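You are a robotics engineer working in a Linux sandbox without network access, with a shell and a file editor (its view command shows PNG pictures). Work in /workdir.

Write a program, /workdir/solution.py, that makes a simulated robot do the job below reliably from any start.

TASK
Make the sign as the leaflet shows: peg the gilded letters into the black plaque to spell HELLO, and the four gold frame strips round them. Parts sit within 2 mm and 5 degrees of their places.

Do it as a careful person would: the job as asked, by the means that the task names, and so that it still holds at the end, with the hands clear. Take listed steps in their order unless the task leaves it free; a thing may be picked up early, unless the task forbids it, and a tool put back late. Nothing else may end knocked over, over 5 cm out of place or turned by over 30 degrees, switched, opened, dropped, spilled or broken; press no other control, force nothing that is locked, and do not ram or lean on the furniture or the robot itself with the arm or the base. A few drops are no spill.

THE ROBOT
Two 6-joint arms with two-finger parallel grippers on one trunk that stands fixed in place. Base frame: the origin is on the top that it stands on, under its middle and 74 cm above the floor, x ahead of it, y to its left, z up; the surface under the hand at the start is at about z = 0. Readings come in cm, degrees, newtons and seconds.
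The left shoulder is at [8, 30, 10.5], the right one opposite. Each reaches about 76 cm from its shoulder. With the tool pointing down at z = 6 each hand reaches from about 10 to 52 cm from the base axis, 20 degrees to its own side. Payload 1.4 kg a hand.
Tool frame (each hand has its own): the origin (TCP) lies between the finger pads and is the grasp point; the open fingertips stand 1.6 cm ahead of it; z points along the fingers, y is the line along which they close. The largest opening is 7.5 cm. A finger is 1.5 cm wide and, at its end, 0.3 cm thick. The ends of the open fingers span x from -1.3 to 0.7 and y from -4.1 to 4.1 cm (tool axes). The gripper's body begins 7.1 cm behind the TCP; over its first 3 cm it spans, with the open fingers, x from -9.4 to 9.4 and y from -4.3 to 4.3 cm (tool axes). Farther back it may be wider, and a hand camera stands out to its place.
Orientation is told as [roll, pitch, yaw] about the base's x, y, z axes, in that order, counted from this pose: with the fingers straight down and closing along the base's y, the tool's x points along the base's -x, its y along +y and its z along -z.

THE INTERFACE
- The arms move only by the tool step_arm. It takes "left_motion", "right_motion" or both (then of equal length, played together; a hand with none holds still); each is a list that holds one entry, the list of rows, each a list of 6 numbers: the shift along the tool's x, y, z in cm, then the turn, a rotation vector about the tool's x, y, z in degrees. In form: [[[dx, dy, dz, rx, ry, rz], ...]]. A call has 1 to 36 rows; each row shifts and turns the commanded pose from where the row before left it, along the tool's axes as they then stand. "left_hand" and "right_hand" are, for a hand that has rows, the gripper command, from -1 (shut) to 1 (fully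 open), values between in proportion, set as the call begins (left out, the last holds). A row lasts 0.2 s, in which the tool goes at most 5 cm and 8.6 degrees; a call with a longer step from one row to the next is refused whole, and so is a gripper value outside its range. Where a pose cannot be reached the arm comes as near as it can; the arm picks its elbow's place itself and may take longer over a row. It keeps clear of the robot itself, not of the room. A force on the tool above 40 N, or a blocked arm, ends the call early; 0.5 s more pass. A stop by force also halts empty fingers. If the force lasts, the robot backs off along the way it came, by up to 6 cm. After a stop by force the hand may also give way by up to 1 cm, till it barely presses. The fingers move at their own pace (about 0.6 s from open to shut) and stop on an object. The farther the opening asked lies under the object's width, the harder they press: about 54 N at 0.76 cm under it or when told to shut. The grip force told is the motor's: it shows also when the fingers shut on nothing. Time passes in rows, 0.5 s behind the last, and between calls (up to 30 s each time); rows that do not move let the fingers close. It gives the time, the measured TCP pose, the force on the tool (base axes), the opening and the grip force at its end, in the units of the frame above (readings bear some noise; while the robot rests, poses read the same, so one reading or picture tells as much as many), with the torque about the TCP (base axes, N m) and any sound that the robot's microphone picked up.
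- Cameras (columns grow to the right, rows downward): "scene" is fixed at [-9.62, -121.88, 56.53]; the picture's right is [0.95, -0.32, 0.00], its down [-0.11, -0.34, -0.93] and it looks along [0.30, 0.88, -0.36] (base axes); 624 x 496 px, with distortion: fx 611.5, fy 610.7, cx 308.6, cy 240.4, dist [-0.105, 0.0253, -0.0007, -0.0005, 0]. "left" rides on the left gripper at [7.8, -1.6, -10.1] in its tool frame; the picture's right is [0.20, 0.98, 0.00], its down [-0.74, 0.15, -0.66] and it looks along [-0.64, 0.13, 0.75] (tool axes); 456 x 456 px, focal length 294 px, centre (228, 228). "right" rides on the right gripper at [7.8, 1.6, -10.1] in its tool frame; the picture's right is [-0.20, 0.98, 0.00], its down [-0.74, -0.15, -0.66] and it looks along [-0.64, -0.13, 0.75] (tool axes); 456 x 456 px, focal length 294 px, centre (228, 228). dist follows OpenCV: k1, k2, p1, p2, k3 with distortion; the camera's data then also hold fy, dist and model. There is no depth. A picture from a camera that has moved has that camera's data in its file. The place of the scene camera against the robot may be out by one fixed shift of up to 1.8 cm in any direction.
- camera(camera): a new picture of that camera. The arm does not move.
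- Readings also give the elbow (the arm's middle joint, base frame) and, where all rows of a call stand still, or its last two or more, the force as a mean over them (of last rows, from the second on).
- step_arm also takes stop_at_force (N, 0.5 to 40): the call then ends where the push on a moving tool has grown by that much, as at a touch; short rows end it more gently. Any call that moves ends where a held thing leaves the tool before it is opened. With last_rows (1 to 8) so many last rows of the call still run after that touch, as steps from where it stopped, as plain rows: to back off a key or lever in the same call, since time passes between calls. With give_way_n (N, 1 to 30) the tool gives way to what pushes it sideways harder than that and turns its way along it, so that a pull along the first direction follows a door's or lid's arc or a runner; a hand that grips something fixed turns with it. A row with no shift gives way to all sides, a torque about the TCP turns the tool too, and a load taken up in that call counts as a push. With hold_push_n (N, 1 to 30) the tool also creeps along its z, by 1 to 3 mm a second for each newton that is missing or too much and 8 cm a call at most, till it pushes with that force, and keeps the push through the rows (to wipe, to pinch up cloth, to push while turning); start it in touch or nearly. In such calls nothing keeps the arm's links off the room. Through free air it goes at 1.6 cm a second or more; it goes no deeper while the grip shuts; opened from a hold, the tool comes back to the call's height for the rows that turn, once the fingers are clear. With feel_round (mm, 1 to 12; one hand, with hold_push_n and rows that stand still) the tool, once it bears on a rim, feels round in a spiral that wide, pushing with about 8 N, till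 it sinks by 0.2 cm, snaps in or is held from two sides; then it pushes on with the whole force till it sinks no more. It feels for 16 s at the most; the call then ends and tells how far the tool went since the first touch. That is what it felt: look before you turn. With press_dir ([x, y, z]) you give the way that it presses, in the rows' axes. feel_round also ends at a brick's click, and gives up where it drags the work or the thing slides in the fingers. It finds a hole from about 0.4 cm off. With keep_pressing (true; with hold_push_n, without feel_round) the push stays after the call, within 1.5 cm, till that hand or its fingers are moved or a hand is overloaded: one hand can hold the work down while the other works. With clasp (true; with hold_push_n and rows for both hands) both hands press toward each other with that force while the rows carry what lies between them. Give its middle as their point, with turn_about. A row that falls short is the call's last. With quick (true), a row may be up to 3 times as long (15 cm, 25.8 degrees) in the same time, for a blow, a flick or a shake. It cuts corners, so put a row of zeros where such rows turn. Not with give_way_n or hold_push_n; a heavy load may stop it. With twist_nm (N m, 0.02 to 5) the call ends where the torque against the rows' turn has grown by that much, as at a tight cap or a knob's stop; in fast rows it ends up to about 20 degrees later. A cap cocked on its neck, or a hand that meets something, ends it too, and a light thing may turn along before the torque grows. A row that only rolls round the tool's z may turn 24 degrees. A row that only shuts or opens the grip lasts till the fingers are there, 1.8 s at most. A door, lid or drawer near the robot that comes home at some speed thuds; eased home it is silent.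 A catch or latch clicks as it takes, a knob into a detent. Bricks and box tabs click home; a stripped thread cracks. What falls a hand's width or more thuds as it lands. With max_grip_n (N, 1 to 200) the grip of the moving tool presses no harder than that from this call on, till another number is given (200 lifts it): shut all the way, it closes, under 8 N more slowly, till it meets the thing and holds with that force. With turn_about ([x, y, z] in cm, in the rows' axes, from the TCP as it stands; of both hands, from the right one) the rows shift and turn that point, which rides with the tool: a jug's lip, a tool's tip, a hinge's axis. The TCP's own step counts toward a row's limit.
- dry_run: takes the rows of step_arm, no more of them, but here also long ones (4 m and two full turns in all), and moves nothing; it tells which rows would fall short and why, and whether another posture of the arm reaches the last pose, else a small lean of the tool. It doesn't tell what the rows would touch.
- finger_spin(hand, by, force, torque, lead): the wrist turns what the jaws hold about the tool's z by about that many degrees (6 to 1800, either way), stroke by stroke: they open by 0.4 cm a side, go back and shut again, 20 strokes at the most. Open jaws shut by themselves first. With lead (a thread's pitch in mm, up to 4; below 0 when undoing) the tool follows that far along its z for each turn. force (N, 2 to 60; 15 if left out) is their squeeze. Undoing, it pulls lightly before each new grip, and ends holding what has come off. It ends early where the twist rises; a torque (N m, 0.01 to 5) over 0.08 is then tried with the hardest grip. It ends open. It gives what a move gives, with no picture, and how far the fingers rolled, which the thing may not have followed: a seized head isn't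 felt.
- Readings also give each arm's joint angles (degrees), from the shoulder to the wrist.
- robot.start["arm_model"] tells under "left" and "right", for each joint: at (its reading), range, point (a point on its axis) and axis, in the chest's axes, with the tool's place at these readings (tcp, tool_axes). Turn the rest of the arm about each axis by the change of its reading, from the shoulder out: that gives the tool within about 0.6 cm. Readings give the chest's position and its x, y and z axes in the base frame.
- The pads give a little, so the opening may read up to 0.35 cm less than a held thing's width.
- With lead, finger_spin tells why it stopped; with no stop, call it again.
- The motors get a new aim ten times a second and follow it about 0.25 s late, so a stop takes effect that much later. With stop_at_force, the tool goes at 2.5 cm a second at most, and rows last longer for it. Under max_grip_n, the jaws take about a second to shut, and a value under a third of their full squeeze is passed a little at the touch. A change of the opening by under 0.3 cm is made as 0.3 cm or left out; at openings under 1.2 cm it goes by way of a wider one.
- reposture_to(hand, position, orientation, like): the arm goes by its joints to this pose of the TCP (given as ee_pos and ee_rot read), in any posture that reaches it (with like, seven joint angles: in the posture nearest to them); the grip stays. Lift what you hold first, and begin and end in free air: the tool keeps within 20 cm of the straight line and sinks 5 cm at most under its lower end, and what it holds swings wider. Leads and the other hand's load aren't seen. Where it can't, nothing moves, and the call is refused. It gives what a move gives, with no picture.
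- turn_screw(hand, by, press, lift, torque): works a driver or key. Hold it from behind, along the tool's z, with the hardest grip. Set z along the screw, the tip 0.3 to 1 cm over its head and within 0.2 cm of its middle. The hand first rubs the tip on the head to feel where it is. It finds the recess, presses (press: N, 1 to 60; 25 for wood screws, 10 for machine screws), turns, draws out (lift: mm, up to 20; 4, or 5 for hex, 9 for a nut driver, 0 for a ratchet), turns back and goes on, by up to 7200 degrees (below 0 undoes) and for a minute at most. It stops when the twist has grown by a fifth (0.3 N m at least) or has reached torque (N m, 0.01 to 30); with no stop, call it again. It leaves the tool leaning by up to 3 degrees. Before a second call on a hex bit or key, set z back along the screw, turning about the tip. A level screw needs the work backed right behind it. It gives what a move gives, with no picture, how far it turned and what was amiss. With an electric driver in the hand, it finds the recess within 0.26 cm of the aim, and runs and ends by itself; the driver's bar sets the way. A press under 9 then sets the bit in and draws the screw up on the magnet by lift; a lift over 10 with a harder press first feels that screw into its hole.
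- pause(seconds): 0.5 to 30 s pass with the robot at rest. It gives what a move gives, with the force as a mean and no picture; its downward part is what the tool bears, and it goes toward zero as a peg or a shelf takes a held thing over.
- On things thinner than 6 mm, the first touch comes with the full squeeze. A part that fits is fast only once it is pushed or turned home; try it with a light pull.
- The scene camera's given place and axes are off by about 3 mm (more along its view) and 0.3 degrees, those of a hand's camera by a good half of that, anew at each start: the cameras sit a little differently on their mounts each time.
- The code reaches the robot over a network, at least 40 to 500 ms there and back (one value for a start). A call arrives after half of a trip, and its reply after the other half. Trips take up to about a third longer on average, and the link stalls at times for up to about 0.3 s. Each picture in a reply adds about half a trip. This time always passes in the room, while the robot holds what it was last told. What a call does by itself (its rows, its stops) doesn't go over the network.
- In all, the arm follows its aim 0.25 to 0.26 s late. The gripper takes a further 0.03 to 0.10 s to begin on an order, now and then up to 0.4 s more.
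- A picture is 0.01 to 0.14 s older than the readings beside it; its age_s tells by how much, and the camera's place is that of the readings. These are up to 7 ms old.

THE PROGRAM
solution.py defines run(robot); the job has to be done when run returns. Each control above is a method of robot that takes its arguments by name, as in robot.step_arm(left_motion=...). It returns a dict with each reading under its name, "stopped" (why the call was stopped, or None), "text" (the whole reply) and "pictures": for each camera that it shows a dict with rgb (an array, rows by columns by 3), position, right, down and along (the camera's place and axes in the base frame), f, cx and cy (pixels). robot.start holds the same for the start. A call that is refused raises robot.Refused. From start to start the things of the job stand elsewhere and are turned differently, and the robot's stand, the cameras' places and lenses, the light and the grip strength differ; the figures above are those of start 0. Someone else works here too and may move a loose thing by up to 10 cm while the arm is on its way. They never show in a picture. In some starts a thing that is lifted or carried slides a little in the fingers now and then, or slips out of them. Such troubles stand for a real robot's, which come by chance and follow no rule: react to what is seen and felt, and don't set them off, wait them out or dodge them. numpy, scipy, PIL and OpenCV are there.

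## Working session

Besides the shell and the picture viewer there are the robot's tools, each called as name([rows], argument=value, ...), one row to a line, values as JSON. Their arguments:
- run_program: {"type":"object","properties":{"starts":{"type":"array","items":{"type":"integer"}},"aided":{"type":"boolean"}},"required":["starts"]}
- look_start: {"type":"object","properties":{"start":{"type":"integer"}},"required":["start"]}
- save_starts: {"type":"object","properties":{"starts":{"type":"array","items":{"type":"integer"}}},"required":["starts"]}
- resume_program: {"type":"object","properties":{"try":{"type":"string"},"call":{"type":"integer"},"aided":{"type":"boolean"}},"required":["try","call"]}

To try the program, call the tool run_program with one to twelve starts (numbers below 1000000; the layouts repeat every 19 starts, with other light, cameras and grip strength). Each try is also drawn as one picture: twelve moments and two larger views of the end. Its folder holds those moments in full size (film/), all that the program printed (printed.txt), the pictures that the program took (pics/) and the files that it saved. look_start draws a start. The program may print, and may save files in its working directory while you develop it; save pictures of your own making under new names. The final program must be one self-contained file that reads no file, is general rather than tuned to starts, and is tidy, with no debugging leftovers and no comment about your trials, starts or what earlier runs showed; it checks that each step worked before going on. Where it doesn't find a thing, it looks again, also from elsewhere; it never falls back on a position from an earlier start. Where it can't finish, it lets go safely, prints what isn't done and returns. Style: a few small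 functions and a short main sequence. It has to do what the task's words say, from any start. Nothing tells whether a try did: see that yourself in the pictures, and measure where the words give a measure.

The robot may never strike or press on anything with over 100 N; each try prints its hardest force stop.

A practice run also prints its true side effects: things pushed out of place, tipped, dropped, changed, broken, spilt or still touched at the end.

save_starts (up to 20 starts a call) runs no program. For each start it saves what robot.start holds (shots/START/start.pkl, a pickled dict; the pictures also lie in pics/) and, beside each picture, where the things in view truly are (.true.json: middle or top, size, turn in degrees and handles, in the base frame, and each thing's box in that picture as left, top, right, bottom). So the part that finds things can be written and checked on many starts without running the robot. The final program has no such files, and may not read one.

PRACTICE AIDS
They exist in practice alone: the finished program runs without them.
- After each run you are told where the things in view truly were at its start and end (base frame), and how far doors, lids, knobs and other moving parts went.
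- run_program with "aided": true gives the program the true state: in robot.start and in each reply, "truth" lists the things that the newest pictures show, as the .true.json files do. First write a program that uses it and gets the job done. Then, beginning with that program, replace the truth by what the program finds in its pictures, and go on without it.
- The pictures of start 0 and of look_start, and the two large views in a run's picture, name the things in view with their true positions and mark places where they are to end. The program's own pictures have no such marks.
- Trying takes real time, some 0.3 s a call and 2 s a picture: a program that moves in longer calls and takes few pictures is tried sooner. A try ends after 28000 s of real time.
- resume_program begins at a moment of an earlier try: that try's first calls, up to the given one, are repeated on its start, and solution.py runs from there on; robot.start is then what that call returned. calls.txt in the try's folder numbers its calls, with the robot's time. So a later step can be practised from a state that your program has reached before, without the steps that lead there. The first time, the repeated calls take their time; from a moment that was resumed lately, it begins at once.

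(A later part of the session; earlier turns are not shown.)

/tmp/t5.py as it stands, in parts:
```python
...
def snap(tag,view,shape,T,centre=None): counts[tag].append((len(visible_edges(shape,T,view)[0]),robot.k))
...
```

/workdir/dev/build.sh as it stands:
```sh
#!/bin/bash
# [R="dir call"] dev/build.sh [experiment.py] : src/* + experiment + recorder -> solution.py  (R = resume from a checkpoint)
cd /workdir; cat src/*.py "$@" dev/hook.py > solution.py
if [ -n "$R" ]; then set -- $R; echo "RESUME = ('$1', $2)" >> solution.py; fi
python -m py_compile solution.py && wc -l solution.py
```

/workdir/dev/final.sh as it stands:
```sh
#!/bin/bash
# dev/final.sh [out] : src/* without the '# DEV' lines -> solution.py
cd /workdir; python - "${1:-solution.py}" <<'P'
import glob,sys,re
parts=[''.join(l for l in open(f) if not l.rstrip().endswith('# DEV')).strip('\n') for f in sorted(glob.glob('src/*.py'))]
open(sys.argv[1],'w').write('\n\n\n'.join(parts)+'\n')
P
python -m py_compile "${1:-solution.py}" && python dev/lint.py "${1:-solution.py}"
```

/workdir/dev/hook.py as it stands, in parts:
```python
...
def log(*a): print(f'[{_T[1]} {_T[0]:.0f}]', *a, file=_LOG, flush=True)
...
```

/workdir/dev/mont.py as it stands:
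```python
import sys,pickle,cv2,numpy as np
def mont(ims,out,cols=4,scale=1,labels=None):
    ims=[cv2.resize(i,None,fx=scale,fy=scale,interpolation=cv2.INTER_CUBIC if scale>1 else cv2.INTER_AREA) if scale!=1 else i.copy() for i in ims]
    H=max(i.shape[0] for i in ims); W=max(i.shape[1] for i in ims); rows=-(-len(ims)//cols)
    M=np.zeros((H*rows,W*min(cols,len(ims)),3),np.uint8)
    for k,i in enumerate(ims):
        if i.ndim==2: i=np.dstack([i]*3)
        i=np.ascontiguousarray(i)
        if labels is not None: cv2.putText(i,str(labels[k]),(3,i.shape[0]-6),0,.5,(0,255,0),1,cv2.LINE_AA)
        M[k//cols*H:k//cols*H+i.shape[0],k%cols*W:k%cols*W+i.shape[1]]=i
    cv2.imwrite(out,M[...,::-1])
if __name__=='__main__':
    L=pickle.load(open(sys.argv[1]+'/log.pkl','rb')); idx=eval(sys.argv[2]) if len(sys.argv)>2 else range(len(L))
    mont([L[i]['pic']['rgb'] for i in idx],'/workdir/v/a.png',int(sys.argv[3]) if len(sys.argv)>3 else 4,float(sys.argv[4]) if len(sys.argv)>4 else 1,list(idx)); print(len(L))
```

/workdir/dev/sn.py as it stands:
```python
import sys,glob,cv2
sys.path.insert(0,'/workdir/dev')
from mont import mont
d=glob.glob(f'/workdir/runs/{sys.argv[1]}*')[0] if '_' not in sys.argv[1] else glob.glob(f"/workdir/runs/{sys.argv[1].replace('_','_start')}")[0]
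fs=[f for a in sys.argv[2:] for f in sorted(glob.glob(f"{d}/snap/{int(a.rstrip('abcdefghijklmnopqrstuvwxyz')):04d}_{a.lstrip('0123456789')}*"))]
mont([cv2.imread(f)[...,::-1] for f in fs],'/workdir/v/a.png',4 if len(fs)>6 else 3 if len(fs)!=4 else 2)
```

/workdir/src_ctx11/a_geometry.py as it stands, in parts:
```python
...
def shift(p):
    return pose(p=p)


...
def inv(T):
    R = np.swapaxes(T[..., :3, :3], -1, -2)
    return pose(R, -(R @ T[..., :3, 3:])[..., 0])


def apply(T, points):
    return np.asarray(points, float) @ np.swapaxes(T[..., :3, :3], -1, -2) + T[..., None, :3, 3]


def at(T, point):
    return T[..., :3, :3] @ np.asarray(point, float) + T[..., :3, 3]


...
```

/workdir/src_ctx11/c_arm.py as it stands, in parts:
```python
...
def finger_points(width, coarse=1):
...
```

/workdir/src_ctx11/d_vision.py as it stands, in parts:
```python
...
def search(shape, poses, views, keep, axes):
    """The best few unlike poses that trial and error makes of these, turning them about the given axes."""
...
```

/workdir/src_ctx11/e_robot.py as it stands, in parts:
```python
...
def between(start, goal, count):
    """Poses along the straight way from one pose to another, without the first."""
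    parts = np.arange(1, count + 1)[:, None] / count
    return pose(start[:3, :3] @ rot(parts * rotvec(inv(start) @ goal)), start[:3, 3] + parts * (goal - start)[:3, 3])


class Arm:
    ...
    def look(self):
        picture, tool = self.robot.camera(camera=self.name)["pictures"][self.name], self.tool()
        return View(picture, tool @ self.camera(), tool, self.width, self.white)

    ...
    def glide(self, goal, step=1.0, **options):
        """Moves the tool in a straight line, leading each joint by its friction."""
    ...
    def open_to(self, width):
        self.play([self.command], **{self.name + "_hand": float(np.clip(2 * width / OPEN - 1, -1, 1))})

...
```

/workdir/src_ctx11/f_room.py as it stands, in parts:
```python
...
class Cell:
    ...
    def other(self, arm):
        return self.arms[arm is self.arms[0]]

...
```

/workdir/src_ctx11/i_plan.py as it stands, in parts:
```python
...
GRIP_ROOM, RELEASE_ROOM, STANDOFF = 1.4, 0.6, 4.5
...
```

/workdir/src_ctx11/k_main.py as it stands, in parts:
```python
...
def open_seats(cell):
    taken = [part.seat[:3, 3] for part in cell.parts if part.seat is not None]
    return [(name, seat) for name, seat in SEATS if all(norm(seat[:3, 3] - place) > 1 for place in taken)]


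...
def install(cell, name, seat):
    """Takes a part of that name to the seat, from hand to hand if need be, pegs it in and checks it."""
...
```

```bash
cd /workdir && cp dev/final_044.py solution.py; awk '{c=$1; sub(/\[/,"",c); if (c+0>=385 && c+0<=435 || c+0>=520 && c+0<=725) print}' runs/045_start148/log.txt | grep -v "   sign " | cut -c1-175
```

```text
[390 772] seated long strip [0.03 0.02] 0.63 0.89; [0.04 0.03] 0.63 0.89; [-0.    0.54] 0.31 0.86; flip 0.8
[390 772] == checkpoint long strip
[390 772] chosen long strip left 4.3 [  0.     0.     2.05 180.    -0.     0.  ] 1.2 part [40.82  5.77  2.14 -1.18 -1.1  91.08]
[395 780] sight [0.02 0.02 0.   0.02 0.11 0.13] 0.46 0.83
[397 782] sight [ 0.05 -0.01  0.    0.01  0.14 -0.04] 0.46 0.82
[400 786] gripped 1.2 1.1 54.7 [-0.04  0.    0.1  -0.12 -0.11  0.08] [-5.8, 4.6, 0.0]
[403 789]   in hand [-0.    0.03 -0.    0.    0.01  0.23] 0.33 0.81
[403 789] == checkpoint peg
[409 797]   in hand [ 0.22  0.05 -0.07  0.    0.93 -0.73] 0.78 0.71
[412 801]   in hand [ 0.03  0.01  0.12  0.16  0.68 -0.04] 0.75 0.75
[412 801] line up [ 0.13 -0.11 -0.28  0.13 -0.03  0.13] [1.2, 0.1, 1.0]
[415 805]   in hand [ 0.1   0.02  0.09  0.12 -0.1  -0.06] 0.73 0.74
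[415 805] line up [ 0.1  -0.03  0.04  0.1  -0.01 -0.02] [-0.6, -0.7, 1.7]
[416 809]   stopped: stopped in row 6 (left hand): the force on the tool changed by as much as was asked; the commanded pose now lies on the row's line, as far along as the to
[418 809]   in hand [-0.02  0.02 -0.   -0.08 -0.81 -0.1 ] 0.77 0.77
[418 809]   at [0.22 0.04 0.28 0.22 0.06 0.03] [-1.2, 1.4, 0.2]
[420 815]   stopped: stopped in row 5 (left hand): the force on the tool changed by as much as was asked; the commanded pose now lies on the row's line, as far along as the to
[420 815]   pushed [ 0.3  -0.06  0.3   0.3   0.04  0.07] [-0.8, 2.2, 1.0]
[429 827] seated long strip [0.6  0.09] 0.71 0.90; [0.61 0.1 ] 0.71 0.90; [0.85 0.05] 0.72 0.90; flip 1.0
[433 836] seated long strip [0.8  0.05] 0.66 0.83; [0.8  0.05] 0.66 0.84; [0.82 0.04] 0.68 0.84; flip 1.3
[433 836] SETBACK the long strip is not home 
[522 997]   in hand [0.09 0.02 0.   0.01 0.   0.08] 0.59 0.68
[526 1004] sight [ 0.2   0.31 -0.06  0.35  0.46  0.57] 0.45 0.84
[528 1005] sight [-0.21 -0.02 -0.25  0.27  0.38  0.42] 0.44 0.84
[530 1009] gripped 1.2 1.1 54.9 [ 0.15 -0.11 -0.08  0.38  0.1  -0.68] [4.9, -1.1, -0.1]
[535 1019]   in hand [-0.09  0.05 -0.    0.01  0.03  0.59] 0.33 0.83
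[535 1019] == checkpoint peg
[541 1030]   in hand [ 0.03  0.07  0.03 -0.44 -0.96  0.33] 0.62 0.73
[544 1035]   in hand [-0.01  0.02 -0.02 -0.45 -0.21 -0.49] 0.59 0.81
[544 1035] line up [0.04 0.06 0.12 0.04 0.1  0.12] [0.3, 0.9, 2.5]
[547 1039]   in hand [-0.02  0.02 -0.03 -0.35  0.43 -0.71] 0.59 0.81
[547 1039] line up [-0.03  0.04  0.13 -0.03  0.07  0.09] [-0.1, 1.8, 4.1]
[548 1042]   stopped: stopped in row 5 (left hand): the force on the tool changed by as much as was asked; the commanded pose now lies on the row's line, as far along as the t
[550 1042]   in hand [ 0.07 -0.01 -0.05 -0.25  3.14 -0.01] 0.55 0.82
[550 1042]   at [-0.52 -0.02  1.08 -0.53  0.    0.75] [0.0, 0.7, 3.7]
[557 1053]   in hand [ 0.39  0.1  -0.44 -0.23  1.94  0.31] 0.55 0.82
[557 1053]   at [-0.56  0.13  1.11 -0.57  0.11  0.79] [0.5, -0.6, -1.0]
[562 1058]   in hand [-0.    0.01  0.05 -0.19  0.58  0.15] 0.63 0.75
[565 1062]   in hand [-0.18  0.01  0.2  -0.58 -1.52 -1.09] 0.6 0.84
[565 1062] line up [ 0.16  0.04 -0.31  0.16  0.14 -0.18] [-1.1, 1.5, 2.4]
[568 1066]   in hand [ 0.02  0.04  0.01 -0.25  0.18 -0.46] 0.58 0.83
[568 1066] line up [-0.11  0.04  0.19 -0.11  0.04  0.18] [-0.3, 1.5, 3.6]
[571 1070]   in hand [-0.01  0.01 -0.02 -0.27  0.   -0.22] 0.57 0.83
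[571 1070] line up [-0.02  0.04  0.19 -0.02  0.03  0.18] [2.6, 0.9, 6.8]
[572 1073]   stopped: stopped in row 5 (left hand): the force on the tool changed by as much as was asked; the commanded pose now lies on the row's line, as far along as the t
[574 1073]   in hand [ 0.15 -0.   -0.01 -0.22  5.11  0.05] 0.62 0.84
[574 1073]   at [-0.22  0.03  1.09 -0.24  0.01  0.71] [-0.9, 0.4, 1.8]
[581 1084]   in hand [ 0.03  0.06 -0.39 -0.34 -2.32 -0.05] 0.6 0.84
[581 1084]   at [-0.02  0.13  0.78 -0.02  0.13  0.76] [0.3, 0.0, -0.2]
[586 1088]   in hand [ 0.   -0.03 -0.01 -0.07 -0.71  1.16] 0.65 0.75
[589 1093]   in hand [-0.06  0.   -0.05 -0.37 -0.54 -0.43] 0.64 0.84
[589 1093] line up [ 0.13  0.01 -0.04  0.13  0.04  0.03] [-1.2, 1.8, 1.0]
[592 1097]   in hand [ 0.06 -0.   -0.06 -0.35 -0.21 -0.06] 0.59 0.83
[592 1097] line up [-0.1   0.01  0.19 -0.1  -0.01  0.2 ] [-0.2, 1.1, 2.7]
[595 1101]   in hand [ 0.02 -0.01  0.06 -0.25  0.15  0.29] 0.69 0.83
[595 1101] line up [ 0.06 -0.02  0.01  0.06 -0.04  0.02] [0.3, -0.1, 1.1]
[596 1104]   stopped: stopped in row 4 (left hand): the force on the tool changed by as much as was asked; the commanded pose now lies on the row's line, as far along as the t
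[598 1104]   in hand [-0.02  0.03 -0.   -0.09  0.43 -0.58] 0.63 0.86
[598 1104]   at [ 0.07 -0.01  0.78  0.07 -0.01  0.75] [-2.6, 2.8, 1.4]
[605 1114]   in hand [ 0.09  0.11 -0.38 -0.15 -0.67  0.49] 0.64 0.84
[605 1114]   at [0.02 0.11 0.72 0.02 0.09 0.76] [2.0, -0.8, -0.4]
[614 1134]   stopped: stopped in row 8 (left hand): the force on the tool changed by as much as was asked; the commanded pose now lies on the row's line, as far along as the t
[614 1134]   laid [15.21 -0.03  1.02 -0.06  1.35 20.34] [-1.1, 1.4, 0.3] None
[617 1138] SETBACK the pegs of the short strip do not find their holes 
[633 1172] inspect short strip [15.46 -0.15  0.76 -0.07 -0.43 20.79] 26 [('sh', 20)] 0.5 0.66
[633 1172] == checkpoint short strip
[633 1172] chosen short strip left 11.6 [  0.     0.     2.05   0.   180.     0.  ] 1.2 part [15.46 -0.15  0.76 -0.07 -0.43 20.79]
[638 1183] sight [ 0.01 -0.01 -0.01 -0.09  0.01 -0.07] 0.44 0.7
[640 1185] sight [ 0.    0.01 -0.01 -0.08  0.03  0.14] 0.48 0.68
[642 1188] gripped 1.2 1.1 55.0 [ 0.02 -0.01  0.   -0.18  0.38 -0.43] [0.5, -0.9, 4.0]
[645 1191]   in hand [-0.08  0.01 -0.    0.    0.1   0.38] 0.53 0.68
[645 1191] == checkpoint peg
[651 1201]   in hand [ 0.01  0.01  0.04  0.1  -0.04 -0.06] 0.64 0.79
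[654 1206]   in hand [ 0.01  0.01 -0.04 -0.03  0.25 -0.07] 0.56 0.82
[654 1206] line up [-0.22 -0.06  0.29 -0.22 -0.05  0.24] [1.8, 2.6, 7.8]
[657 1209]   in hand [ 0.   -0.    0.01  0.02 -0.04  0.18] 0.6 0.84
[657 1209] line up [ 0.08 -0.18  0.    0.08 -0.17  0.03] [-0.1, -0.5, 1.9]
[660 1213]   in hand [ 0.   -0.   -0.02  0.07 -0.2  -0.12] 0.59 0.84
[660 1213] line up [ 0.1  -0.09  0.02  0.1  -0.1   0.05] [-0.1, 0.8, 2.0]
[663 1217]   in hand [-0.01 -0.01  0.02 -0.01 -0.    0.15] 0.61 0.85
[663 1217] line up [ 0.04 -0.13 -0.08  0.04 -0.13 -0.08] [-0.1, 0.9, 0.9]
[664 1220]   stopped: stopped in row 4 (left hand): the force on the tool changed by as much as was asked; the commanded pose now lies on the row's line, as far along as the t
[666 1220]   in hand [-0.02  0.03 -0.   -0.01  0.37 -0.41] 0.6 0.84
[666 1220]   at [-0.02 -0.05  0.72 -0.02 -0.02  0.69] [-0.4, 0.7, 1.6]
[673 1231]   in hand [-0.04  0.01  0.31  0.14 -0.64  0.04] 0.54 0.86
[673 1231]   at [0.08 0.02 0.04 0.08 0.05 0.07] [-0.4, 1.2, 0.4]
[675 1239]   stopped: stopped in row 5 (left hand): the force on the tool changed by as much as was asked; the commanded pose now lies on the row's line, as far along as the t
[675 1239]   pushed [ 0.14  0.07 -0.03  0.14  0.11 -0.  ] [-4.2, 0.8, 2.5]
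[682 1248] seated short strip [ 0.04 -0.01] 0.64 0.88; [0.06 0.  ] 0.64 0.88; [0.87 0.86] 0.38 0.73; flip 2.8
[682 1248] == checkpoint short strip
[682 1248] chosen short strip right 4.2 [  0.     0.     2.05 180.    -0.     0.  ] 1.2 part [ 29.87 -25.34   1.96  -0.32  -1.06 160.4 ]
[688 1261] sight [ 0.05  0.02 -0.01 -0.11  0.06 -0.28] 0.62 0.77
[690 1262] sight [-0.   -0.08 -0.01 -0.06  0.05 -0.18] 0.57 0.76
[693 1267] gripped 1.2 1.1 55.8 [-0.   -0.05  0.03  0.35 -0.09  0.21] [-1.3, -0.7, 2.4]
[696 1269]   in hand [ 0.02 -0.03 -0.    0.01  0.04  0.37] 0.54 0.75
[696 1269] == checkpoint peg
[702 1278]   in hand [-0.05 -0.    0.14  0.25 -0.51 -0.3 ] 0.56 0.76
[705 1282]   in hand [-0.01 -0.02  0.03  0.01  1.02  0.12] 0.53 0.79
[705 1282] line up [-0.14  0.35 -0.15 -0.14  0.31 -0.09] [-2.5, -2.5, -0.4]
[708 1286]   in hand [-0.01 -0.   -0.01  0.1  -0.35 -0.07] 0.5 0.8
[708 1286] line up [-0.04  0.09  0.05 -0.04  0.12  0.03] [-1.3, -2.2, 1.3]
[711 1290]   in hand [-0.04  0.    0.01  0.08 -0.17 -0.07] 0.49 0.8
[711 1290] line up [-0.02  0.04 -0.02 -0.02  0.04 -0.03] [-1.3, -1.6, 0.3]
[714 1293]   in hand [ 0.05 -0.   -0.01 -0.02  0.33 -0.12] 0.48 0.77
[714 1293]   at [ 0.02  0.04 -0.07  0.02  0.05 -0.05] [2.4, -0.4, 5.6]
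[716 1301]   stopped: stopped in row 6 (right hand): the force on the tool changed by as much as was asked; the commanded pose now lies on the row's line, as far along as the 
[716 1301]   pushed [ 0.1   0.05 -0.08  0.1   0.04 -0.08] [-1.2, -1.9, 1.8]
[723 1310] seated short strip [0.07 0.07] 0.76 0.83; [0.08 0.08] 0.75 0.83; [0.8  0.67] 0.38 0.74; flip 2.4
[723 1310] == checkpoint done
```

```bash
cd /workdir && python dev/sn.py 045_148 547h 550h 595h 598h 663h 666h
```

```text
(no output)
```

View /workdir/v/a.png

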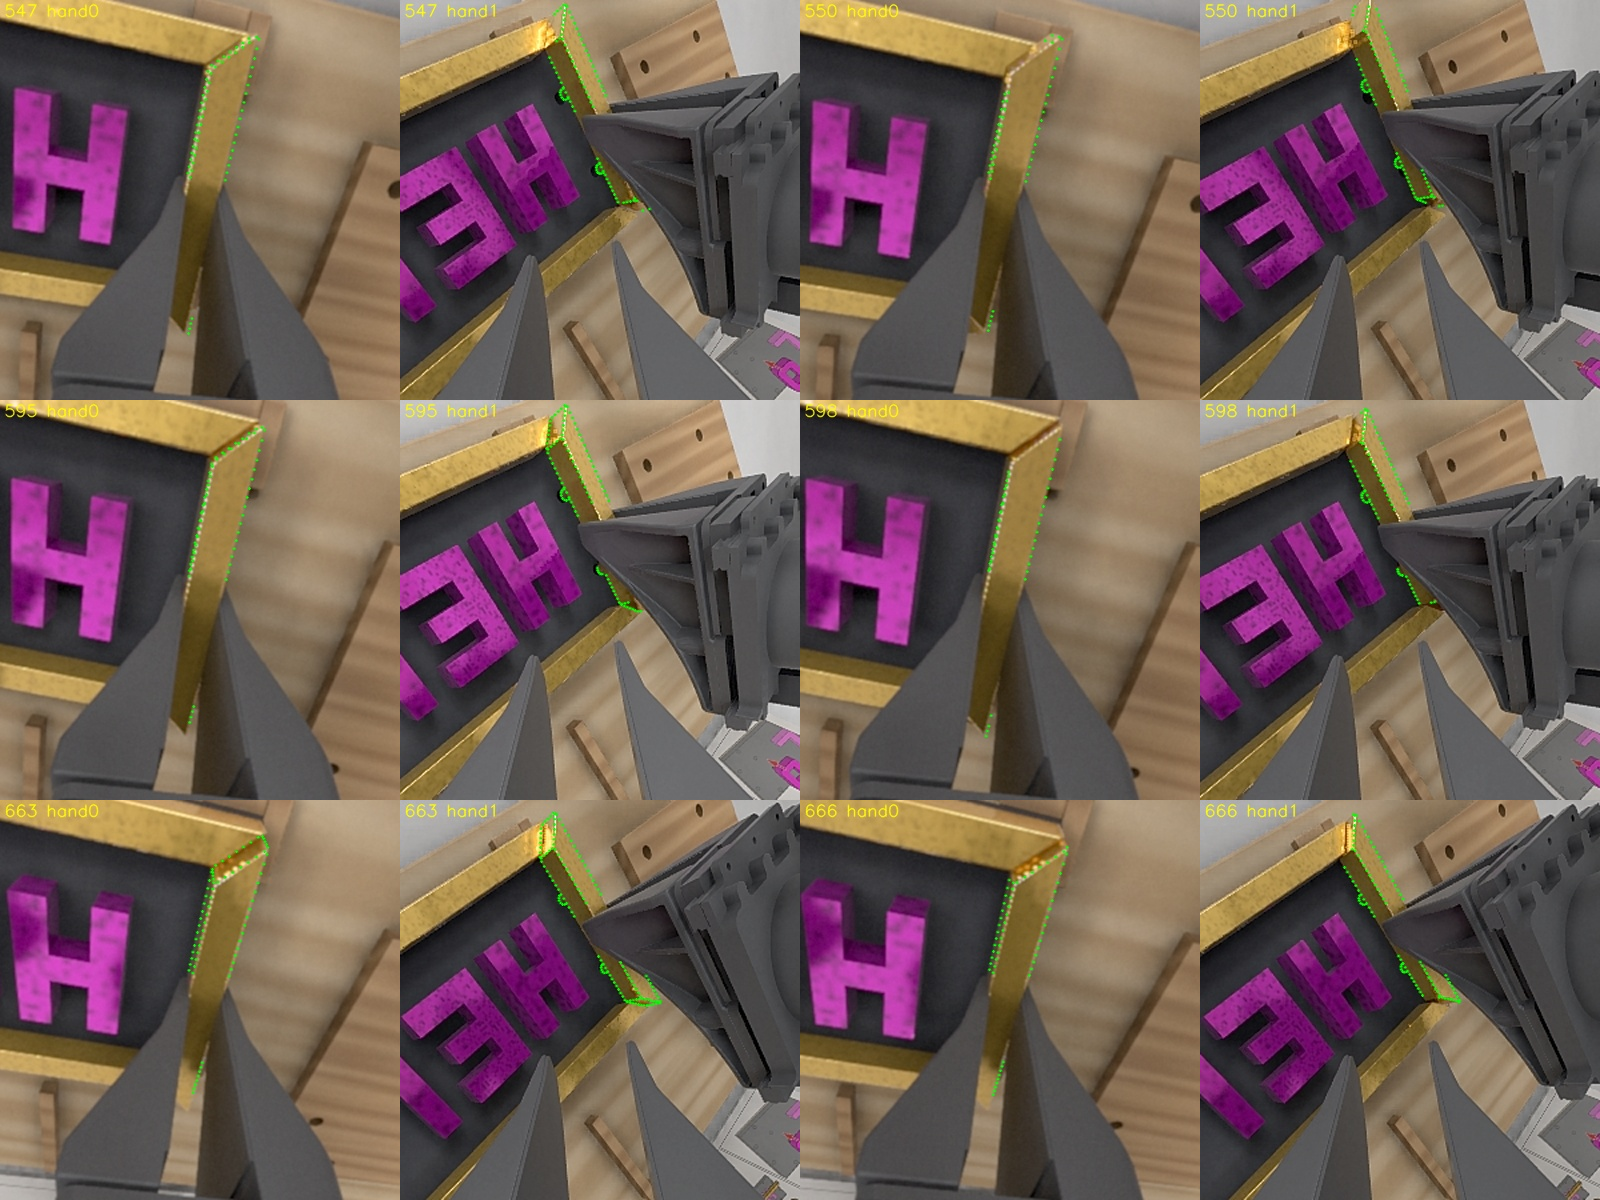

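```bash
cd /workdir && cat > dev/t85.py <<'P'
import glob,re,collections,numpy as np
C=collections.Counter(); rows=[]
for f in sorted(glob.glob('/workdir/runs/0[2-4]*/log.txt')):
    run=f.split('/')[3]
    if run[:3] not in ('021','022','023','028','036','042','045'): continue
    name=None; seq=[]; arm=''
    for l in open(f):
        m=re.search(r'chosen (long strip|short strip|\w)',l)
        if m: name=m[1]
        if 'checkpoint peg' in l: seq=[]; last=None
        if 'line up' in l: last=np.array(re.search(r'line up \[([^\]]*)\]',l)[1].split(),float); 
        if 'line up' in l and (not seq or seq[-1]!='|'): seq.append('|')
        m=re.search(r'  at \[([^\]]*)\]',l)
        if m:
            v=np.array(m[1].split(),float); seq.append((round((v[0]+v[3])/2,2),round((v[1]+v[4])/2,2),v[2],v[5]))
        if ('pushed [' in l or 'do not find' in l) and name and 'strip' in name:
            key=''.join('|' if s=='|' else 'o' for s in seq)+('' if 'pushed' in l else 'X'); C[name,key]+=1
            if key.count('|')>1 or key.count('o')>2: rows.append((run,name,l.split()[0],[s if s=='|' else tuple(float(x) for x in s) for s in seq]))
for k,v in sorted(C.items()): print(k,v)
for r in rows: print(*r)
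P
python dev/t85.py
```

```text
('long strip', '|o') 73
('long strip', '|oo') 50
('long strip', '|oo|oo') 2
('short strip', '|o') 71
('short strip', '|oo') 46
('short strip', '|ooo') 1
('short strip', '|oo|oo') 4
('short strip', '|oo|oo|ooX') 1
021_start31 short strip [616 ['|', (-0.42, -0.07, 1.18, 0.76), (-0.62, 0.02, 1.5, 0.97), '|', (0.0, -0.12, 1.06, 1.05), (0.09, -0.03, 0.09, 0.13)]
021_start35 long strip [387 ['|', (0.19, -0.12, 0.55, 0.69), (-0.02, 0.1, 0.63, 0.64), '|', (-0.03, -0.0, 0.53, 0.5), (-0.05, 0.01, -0.16, -0.08)]
023_start69 short strip [610 ['|', (-0.28, -0.02, 1.17, 0.76), (-0.32, -0.04, 1.59, 0.98), '|', (-0.01, -0.02, 1.17, 1.23), (0.2, 0.02, -0.01, 0.01)]
023_start74 long strip [383 ['|', (-0.06, -0.2, 0.71, 0.65), (-0.71, 0.2, 0.65, 0.92), '|', (0.06, -0.11, 0.2, 0.62), (0.01, 0.05, -0.05, 0.1)]
028_start92 short strip [480 ['|', (0.36, -0.08, 0.99, 1.31), (0.38, 0.22, 0.72, 0.85), '|', (0.02, 0.08, 0.71, 0.85), (-0.07, 0.11, 0.07, 0.14)]
036_start103 short strip [423 ['|', (-0.15, 0.02, 0.87, 0.54), (0.25, -0.02, 0.71, 0.23), (0.09, -0.0, -0.09, -0.16)]
045_start143 short strip [488 ['|', (-0.24, 0.1, 1.19, 0.76), (-0.13, 0.16, 1.25, 1.0), '|', (-0.04, 0.02, 1.08, 0.74), (0.1, 0.05, 0.08, 0.04)]
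045_start148 short strip [617 ['|', (-0.52, -0.01, 1.08, 0.75), (-0.56, 0.12, 1.11, 0.79), '|', (-0.23, 0.02, 1.09, 0.71), (-0.02, 0.13, 0.78, 0.76), '|', (0.07, -0.01, 0.78, 0.75), (0.02, 0.1, 0.72, 0.76)]
```

```bash
cd /workdir && cat > dev/x_jog.py <<'P'

def jog(arm, home):
    part, local = arm.load, inv(home) @ arm.tool()
    tool = home @ shift((0, -at(local, Z)[1], 0.55 - apply(local, finger_points(arm.width))[:, 2].min())) @ local
    guess = between(part.pose, home, 2)[0]
    arm.open_to(part.width + 0.1 + RELEASE_ROOM)
    for swing in (-0.65, 0.55, 0.65, 0.75, 0.85, 0):
        arm.glide(shift(swing * home[:3, 1]) @ tool, 0.12)
        log('   swing', swing, at(inv(home) @ arm.tool(), Z), arm.width, arm.force)
        snap('jog0', arm.look(), part.shape, home); snap('jog1', _cell[0].other(arm).look(), part.shape, home)
    arm.open_to(0)
    part.pose, part.in_hand = guess, inv(arm.tool()) @ guess
_cell = []
def make_sign(cell):
    _cell.append(cell)
    install(cell, *open_seats(cell)[0])
PATIENCE = 1
P
R="045_start148 535" dev/build.sh dev/x_jog.py
```

```text
2045 solution.py
```

resume_program(try="045_start148", call=535)

```text
start 148: the program ran to its end; ended at 1089 s after 50 calls; force stops 0; side effects: none; picture: runs/046_start148/film.png
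truly, at the start (base frame, cm): gilded letter middle [22.3, 34.4, 1.5], turned 175.0 degrees; gilded letter middle [36.9, 44.0, 1.7], turned 9.0 degrees; gilded letter middle [30.6, 43.8, 1.8], turned 90.0 degrees; gilded letter middle [20.3, 12.0, 1.1], turned -10.0 degrees; long frame strip middle [40.7, 5.0, 2.4], turned -90.0 degrees; long frame strip middle [45.5, 5.0, 2.4], turned 90.0 degrees; short frame strip middle [29.3, -26.0, 2.2], turned -21.0 degrees; short frame strip middle [48.9, -25.8, 1.7], turned -152.0 degrees; sign project board middle [35.7, 5.0, 1.1], turned -90.0 degrees; black sign plaque middle [30.1, 5.0, 1.8], turned -90.0 degrees; sign leaflet middle [60.8, 9.4, 13.3], turned -89.0 degrees; masking tape middle [64.7, -62.0, 1.3], turned 110.0 degrees
truly, at the end (base frame, cm): gilded letter middle [30.1, 14.6, 2.7], turned 90.0 degrees; gilded letter middle [30.2, 9.8, 2.7], turned -90.0 degrees; gilded letter middle [30.2, 5.0, 2.7], turned -90.0 degrees; gilded letter middle [30.1, 0.2, 2.7], turned -90.0 degrees; gilded letter middle [30.1, -4.6, 2.7], turned -89.0 degrees; long frame strip middle [25.1, 5.0, 2.7], turned -90.0 degrees; long frame strip middle [35.2, 5.0, 2.7], turned 90.0 degrees; short frame strip middle [29.3, -26.0, 2.2], turned -21.0 degrees; short frame strip middle [30.1, 19.5, 2.7], turned -180.0 degrees
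The sign is made.
```

```bash
cd /workdir && cp dev/final_044.py solution.py; grep -v "   sign " runs/046_start148/log.txt | cut -c1-150
```

```text
[535 0] == checkpoint peg
[541 1030]   in hand [ 0.02  0.06  0.02 -0.44 -0.86  0.28] 0.66 0.76
[544 1035]   in hand [-0.02  0.02  0.   -0.51 -0.38 -0.49] 0.61 0.82
[544 1035] line up [ 0.09  0.09 -0.    0.09  0.14  0.  ] [0.5, 1.1, 1.2]
[547 1039]   in hand [ 0.03 -0.   -0.07 -0.41  0.19 -0.23] 0.62 0.83
[547 1039] line up [0.1  0.02 0.03 0.1  0.02 0.03] [0.4, 1.3, 2.4]
[550 1042]   in hand [-0.   -0.    0.06 -0.28 -0.48 -0.22] 0.62 0.83
[550 1042] line up [ 0.04  0.04 -0.13  0.04  0.02 -0.09] [0.4, 1.5, 1.6]
[551 1046]   stopped: stopped in row 4 (left hand): the force on the tool changed by as much as was asked; the commanded pose now lies on the row's li
[553 1046]   in hand [-0.03 -0.02  0.05 -0.48  0.81 -0.69] 0.58 0.86
[553 1046]   at [-0.05  0.05  0.69 -0.05  0.09  0.68] [-1.8, 3.1, 1.0]
[555 1051]    swing -0.65 [-0.31 -0.47  1.19] 1.82 [0.6, 3.5, 2.9]
[558 1054]    swing 0.55 [0.08 0.3  0.92] 1.79 [4.6, -1.6, -0.7]
[561 1056]    swing 0.65 [0.06 0.55 1.16] 1.79 [-1.1, -1.0, -0.8]
[564 1058]    swing 0.75 [-0.07  0.62  1.31] 1.79 [-3.5, -0.9, -1.6]
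[567 1060]    swing 0.85 [-0.02  0.65  1.21] 1.82 [-1.6, -0.9, 1.9]
[570 1062]    swing 0 [0.02 0.22 1.27] 1.79 [-4.0, 1.8, 0.0]
[575 1064]   in hand [-0.23  0.13  0.2  -0.11 -1.22  1.14] 0.53 0.85
[575 1064]   at [0.19 0.1  0.04 0.19 0.04 0.13] [-0.5, 0.4, 0.9]
[577 1072]   stopped: stopped in row 4 (left hand): the force on the tool changed by as much as was asked; the commanded pose now lies on the row's li
[577 1072]   pushed [ 0.27  0.22 -0.01  0.27  0.14  0.07] [-2.6, 1.4, 0.6]
[584 1082] seated short strip [0.03 0.03] 0.69 0.88; [0.04 0.03] 0.69 0.88; [0.83 0.81] 0.42 0.72; flip 2.5
[585 1088] cpu 11
```

```bash
cd /workdir && cmp solution.py dev/final_044.py && echo final-in-place; ls runs/046_start148/snap | grep jog | tr '\n' ' '; python dev/sn.py 046_148 556j 557j 559j 560j 562j 563j 565j 566j
```

```text
final-in-place
0556_jog0.jpg 0557_jog1.jpg 0559_jog0.jpg 0560_jog1.jpg 0562_jog0.jpg 0563_jog1.jpg 0565_jog0.jpg 0566_jog1.jpg 0568_jog0.jpg 0569_jog1.jpg 0571_jog0.jpg 0572_jog1.jpg 
```

View /workdir/v/a.png

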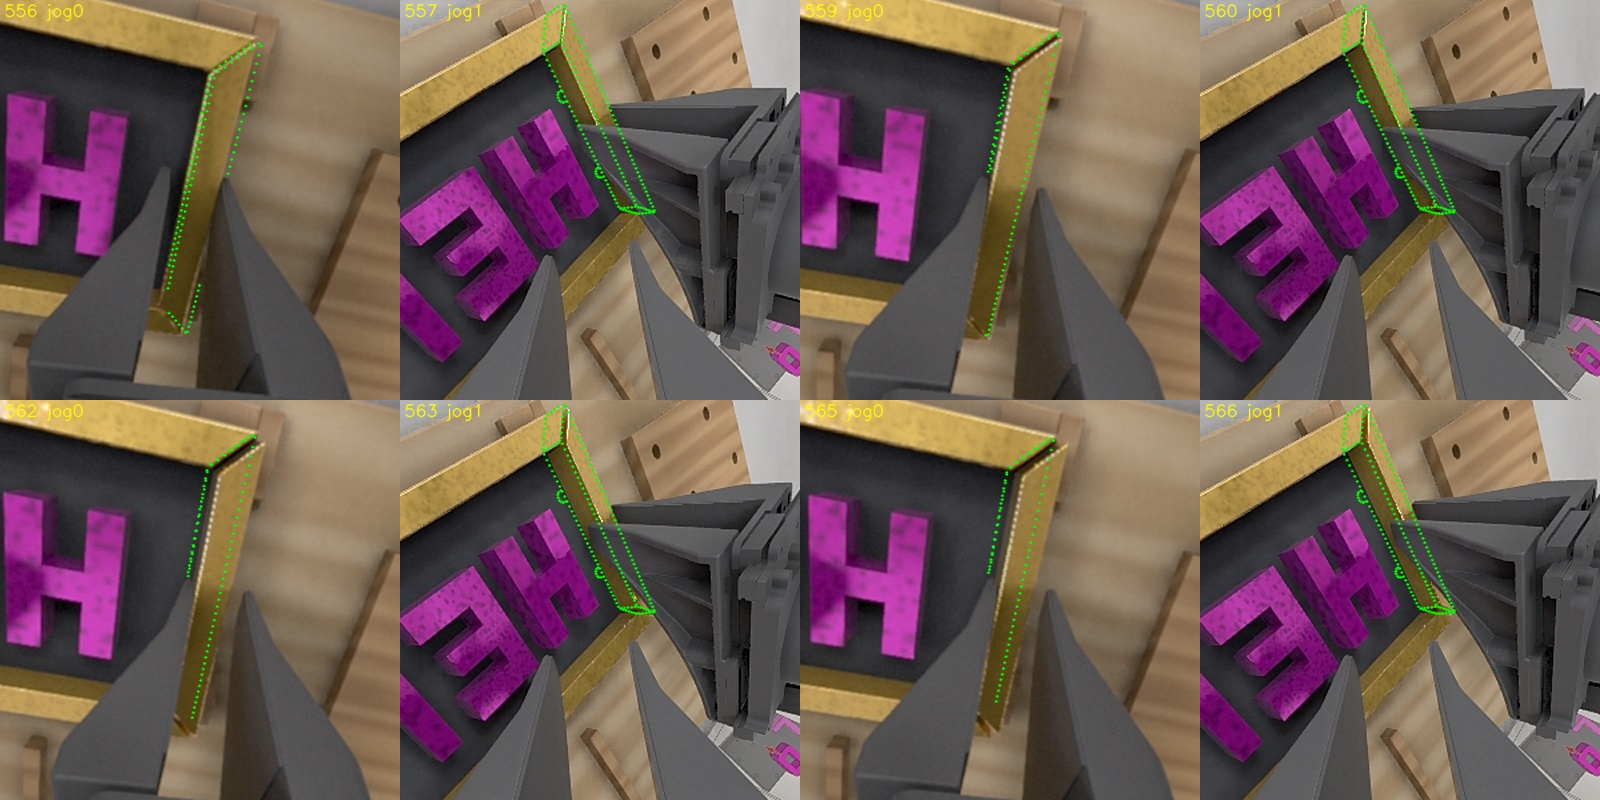

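```bash
cd /workdir && dev/final.sh && cmp solution.py dev/final_044.py && echo same
```

```text
1940 lines
unused globals ['run']
unused attrs set()
same
```

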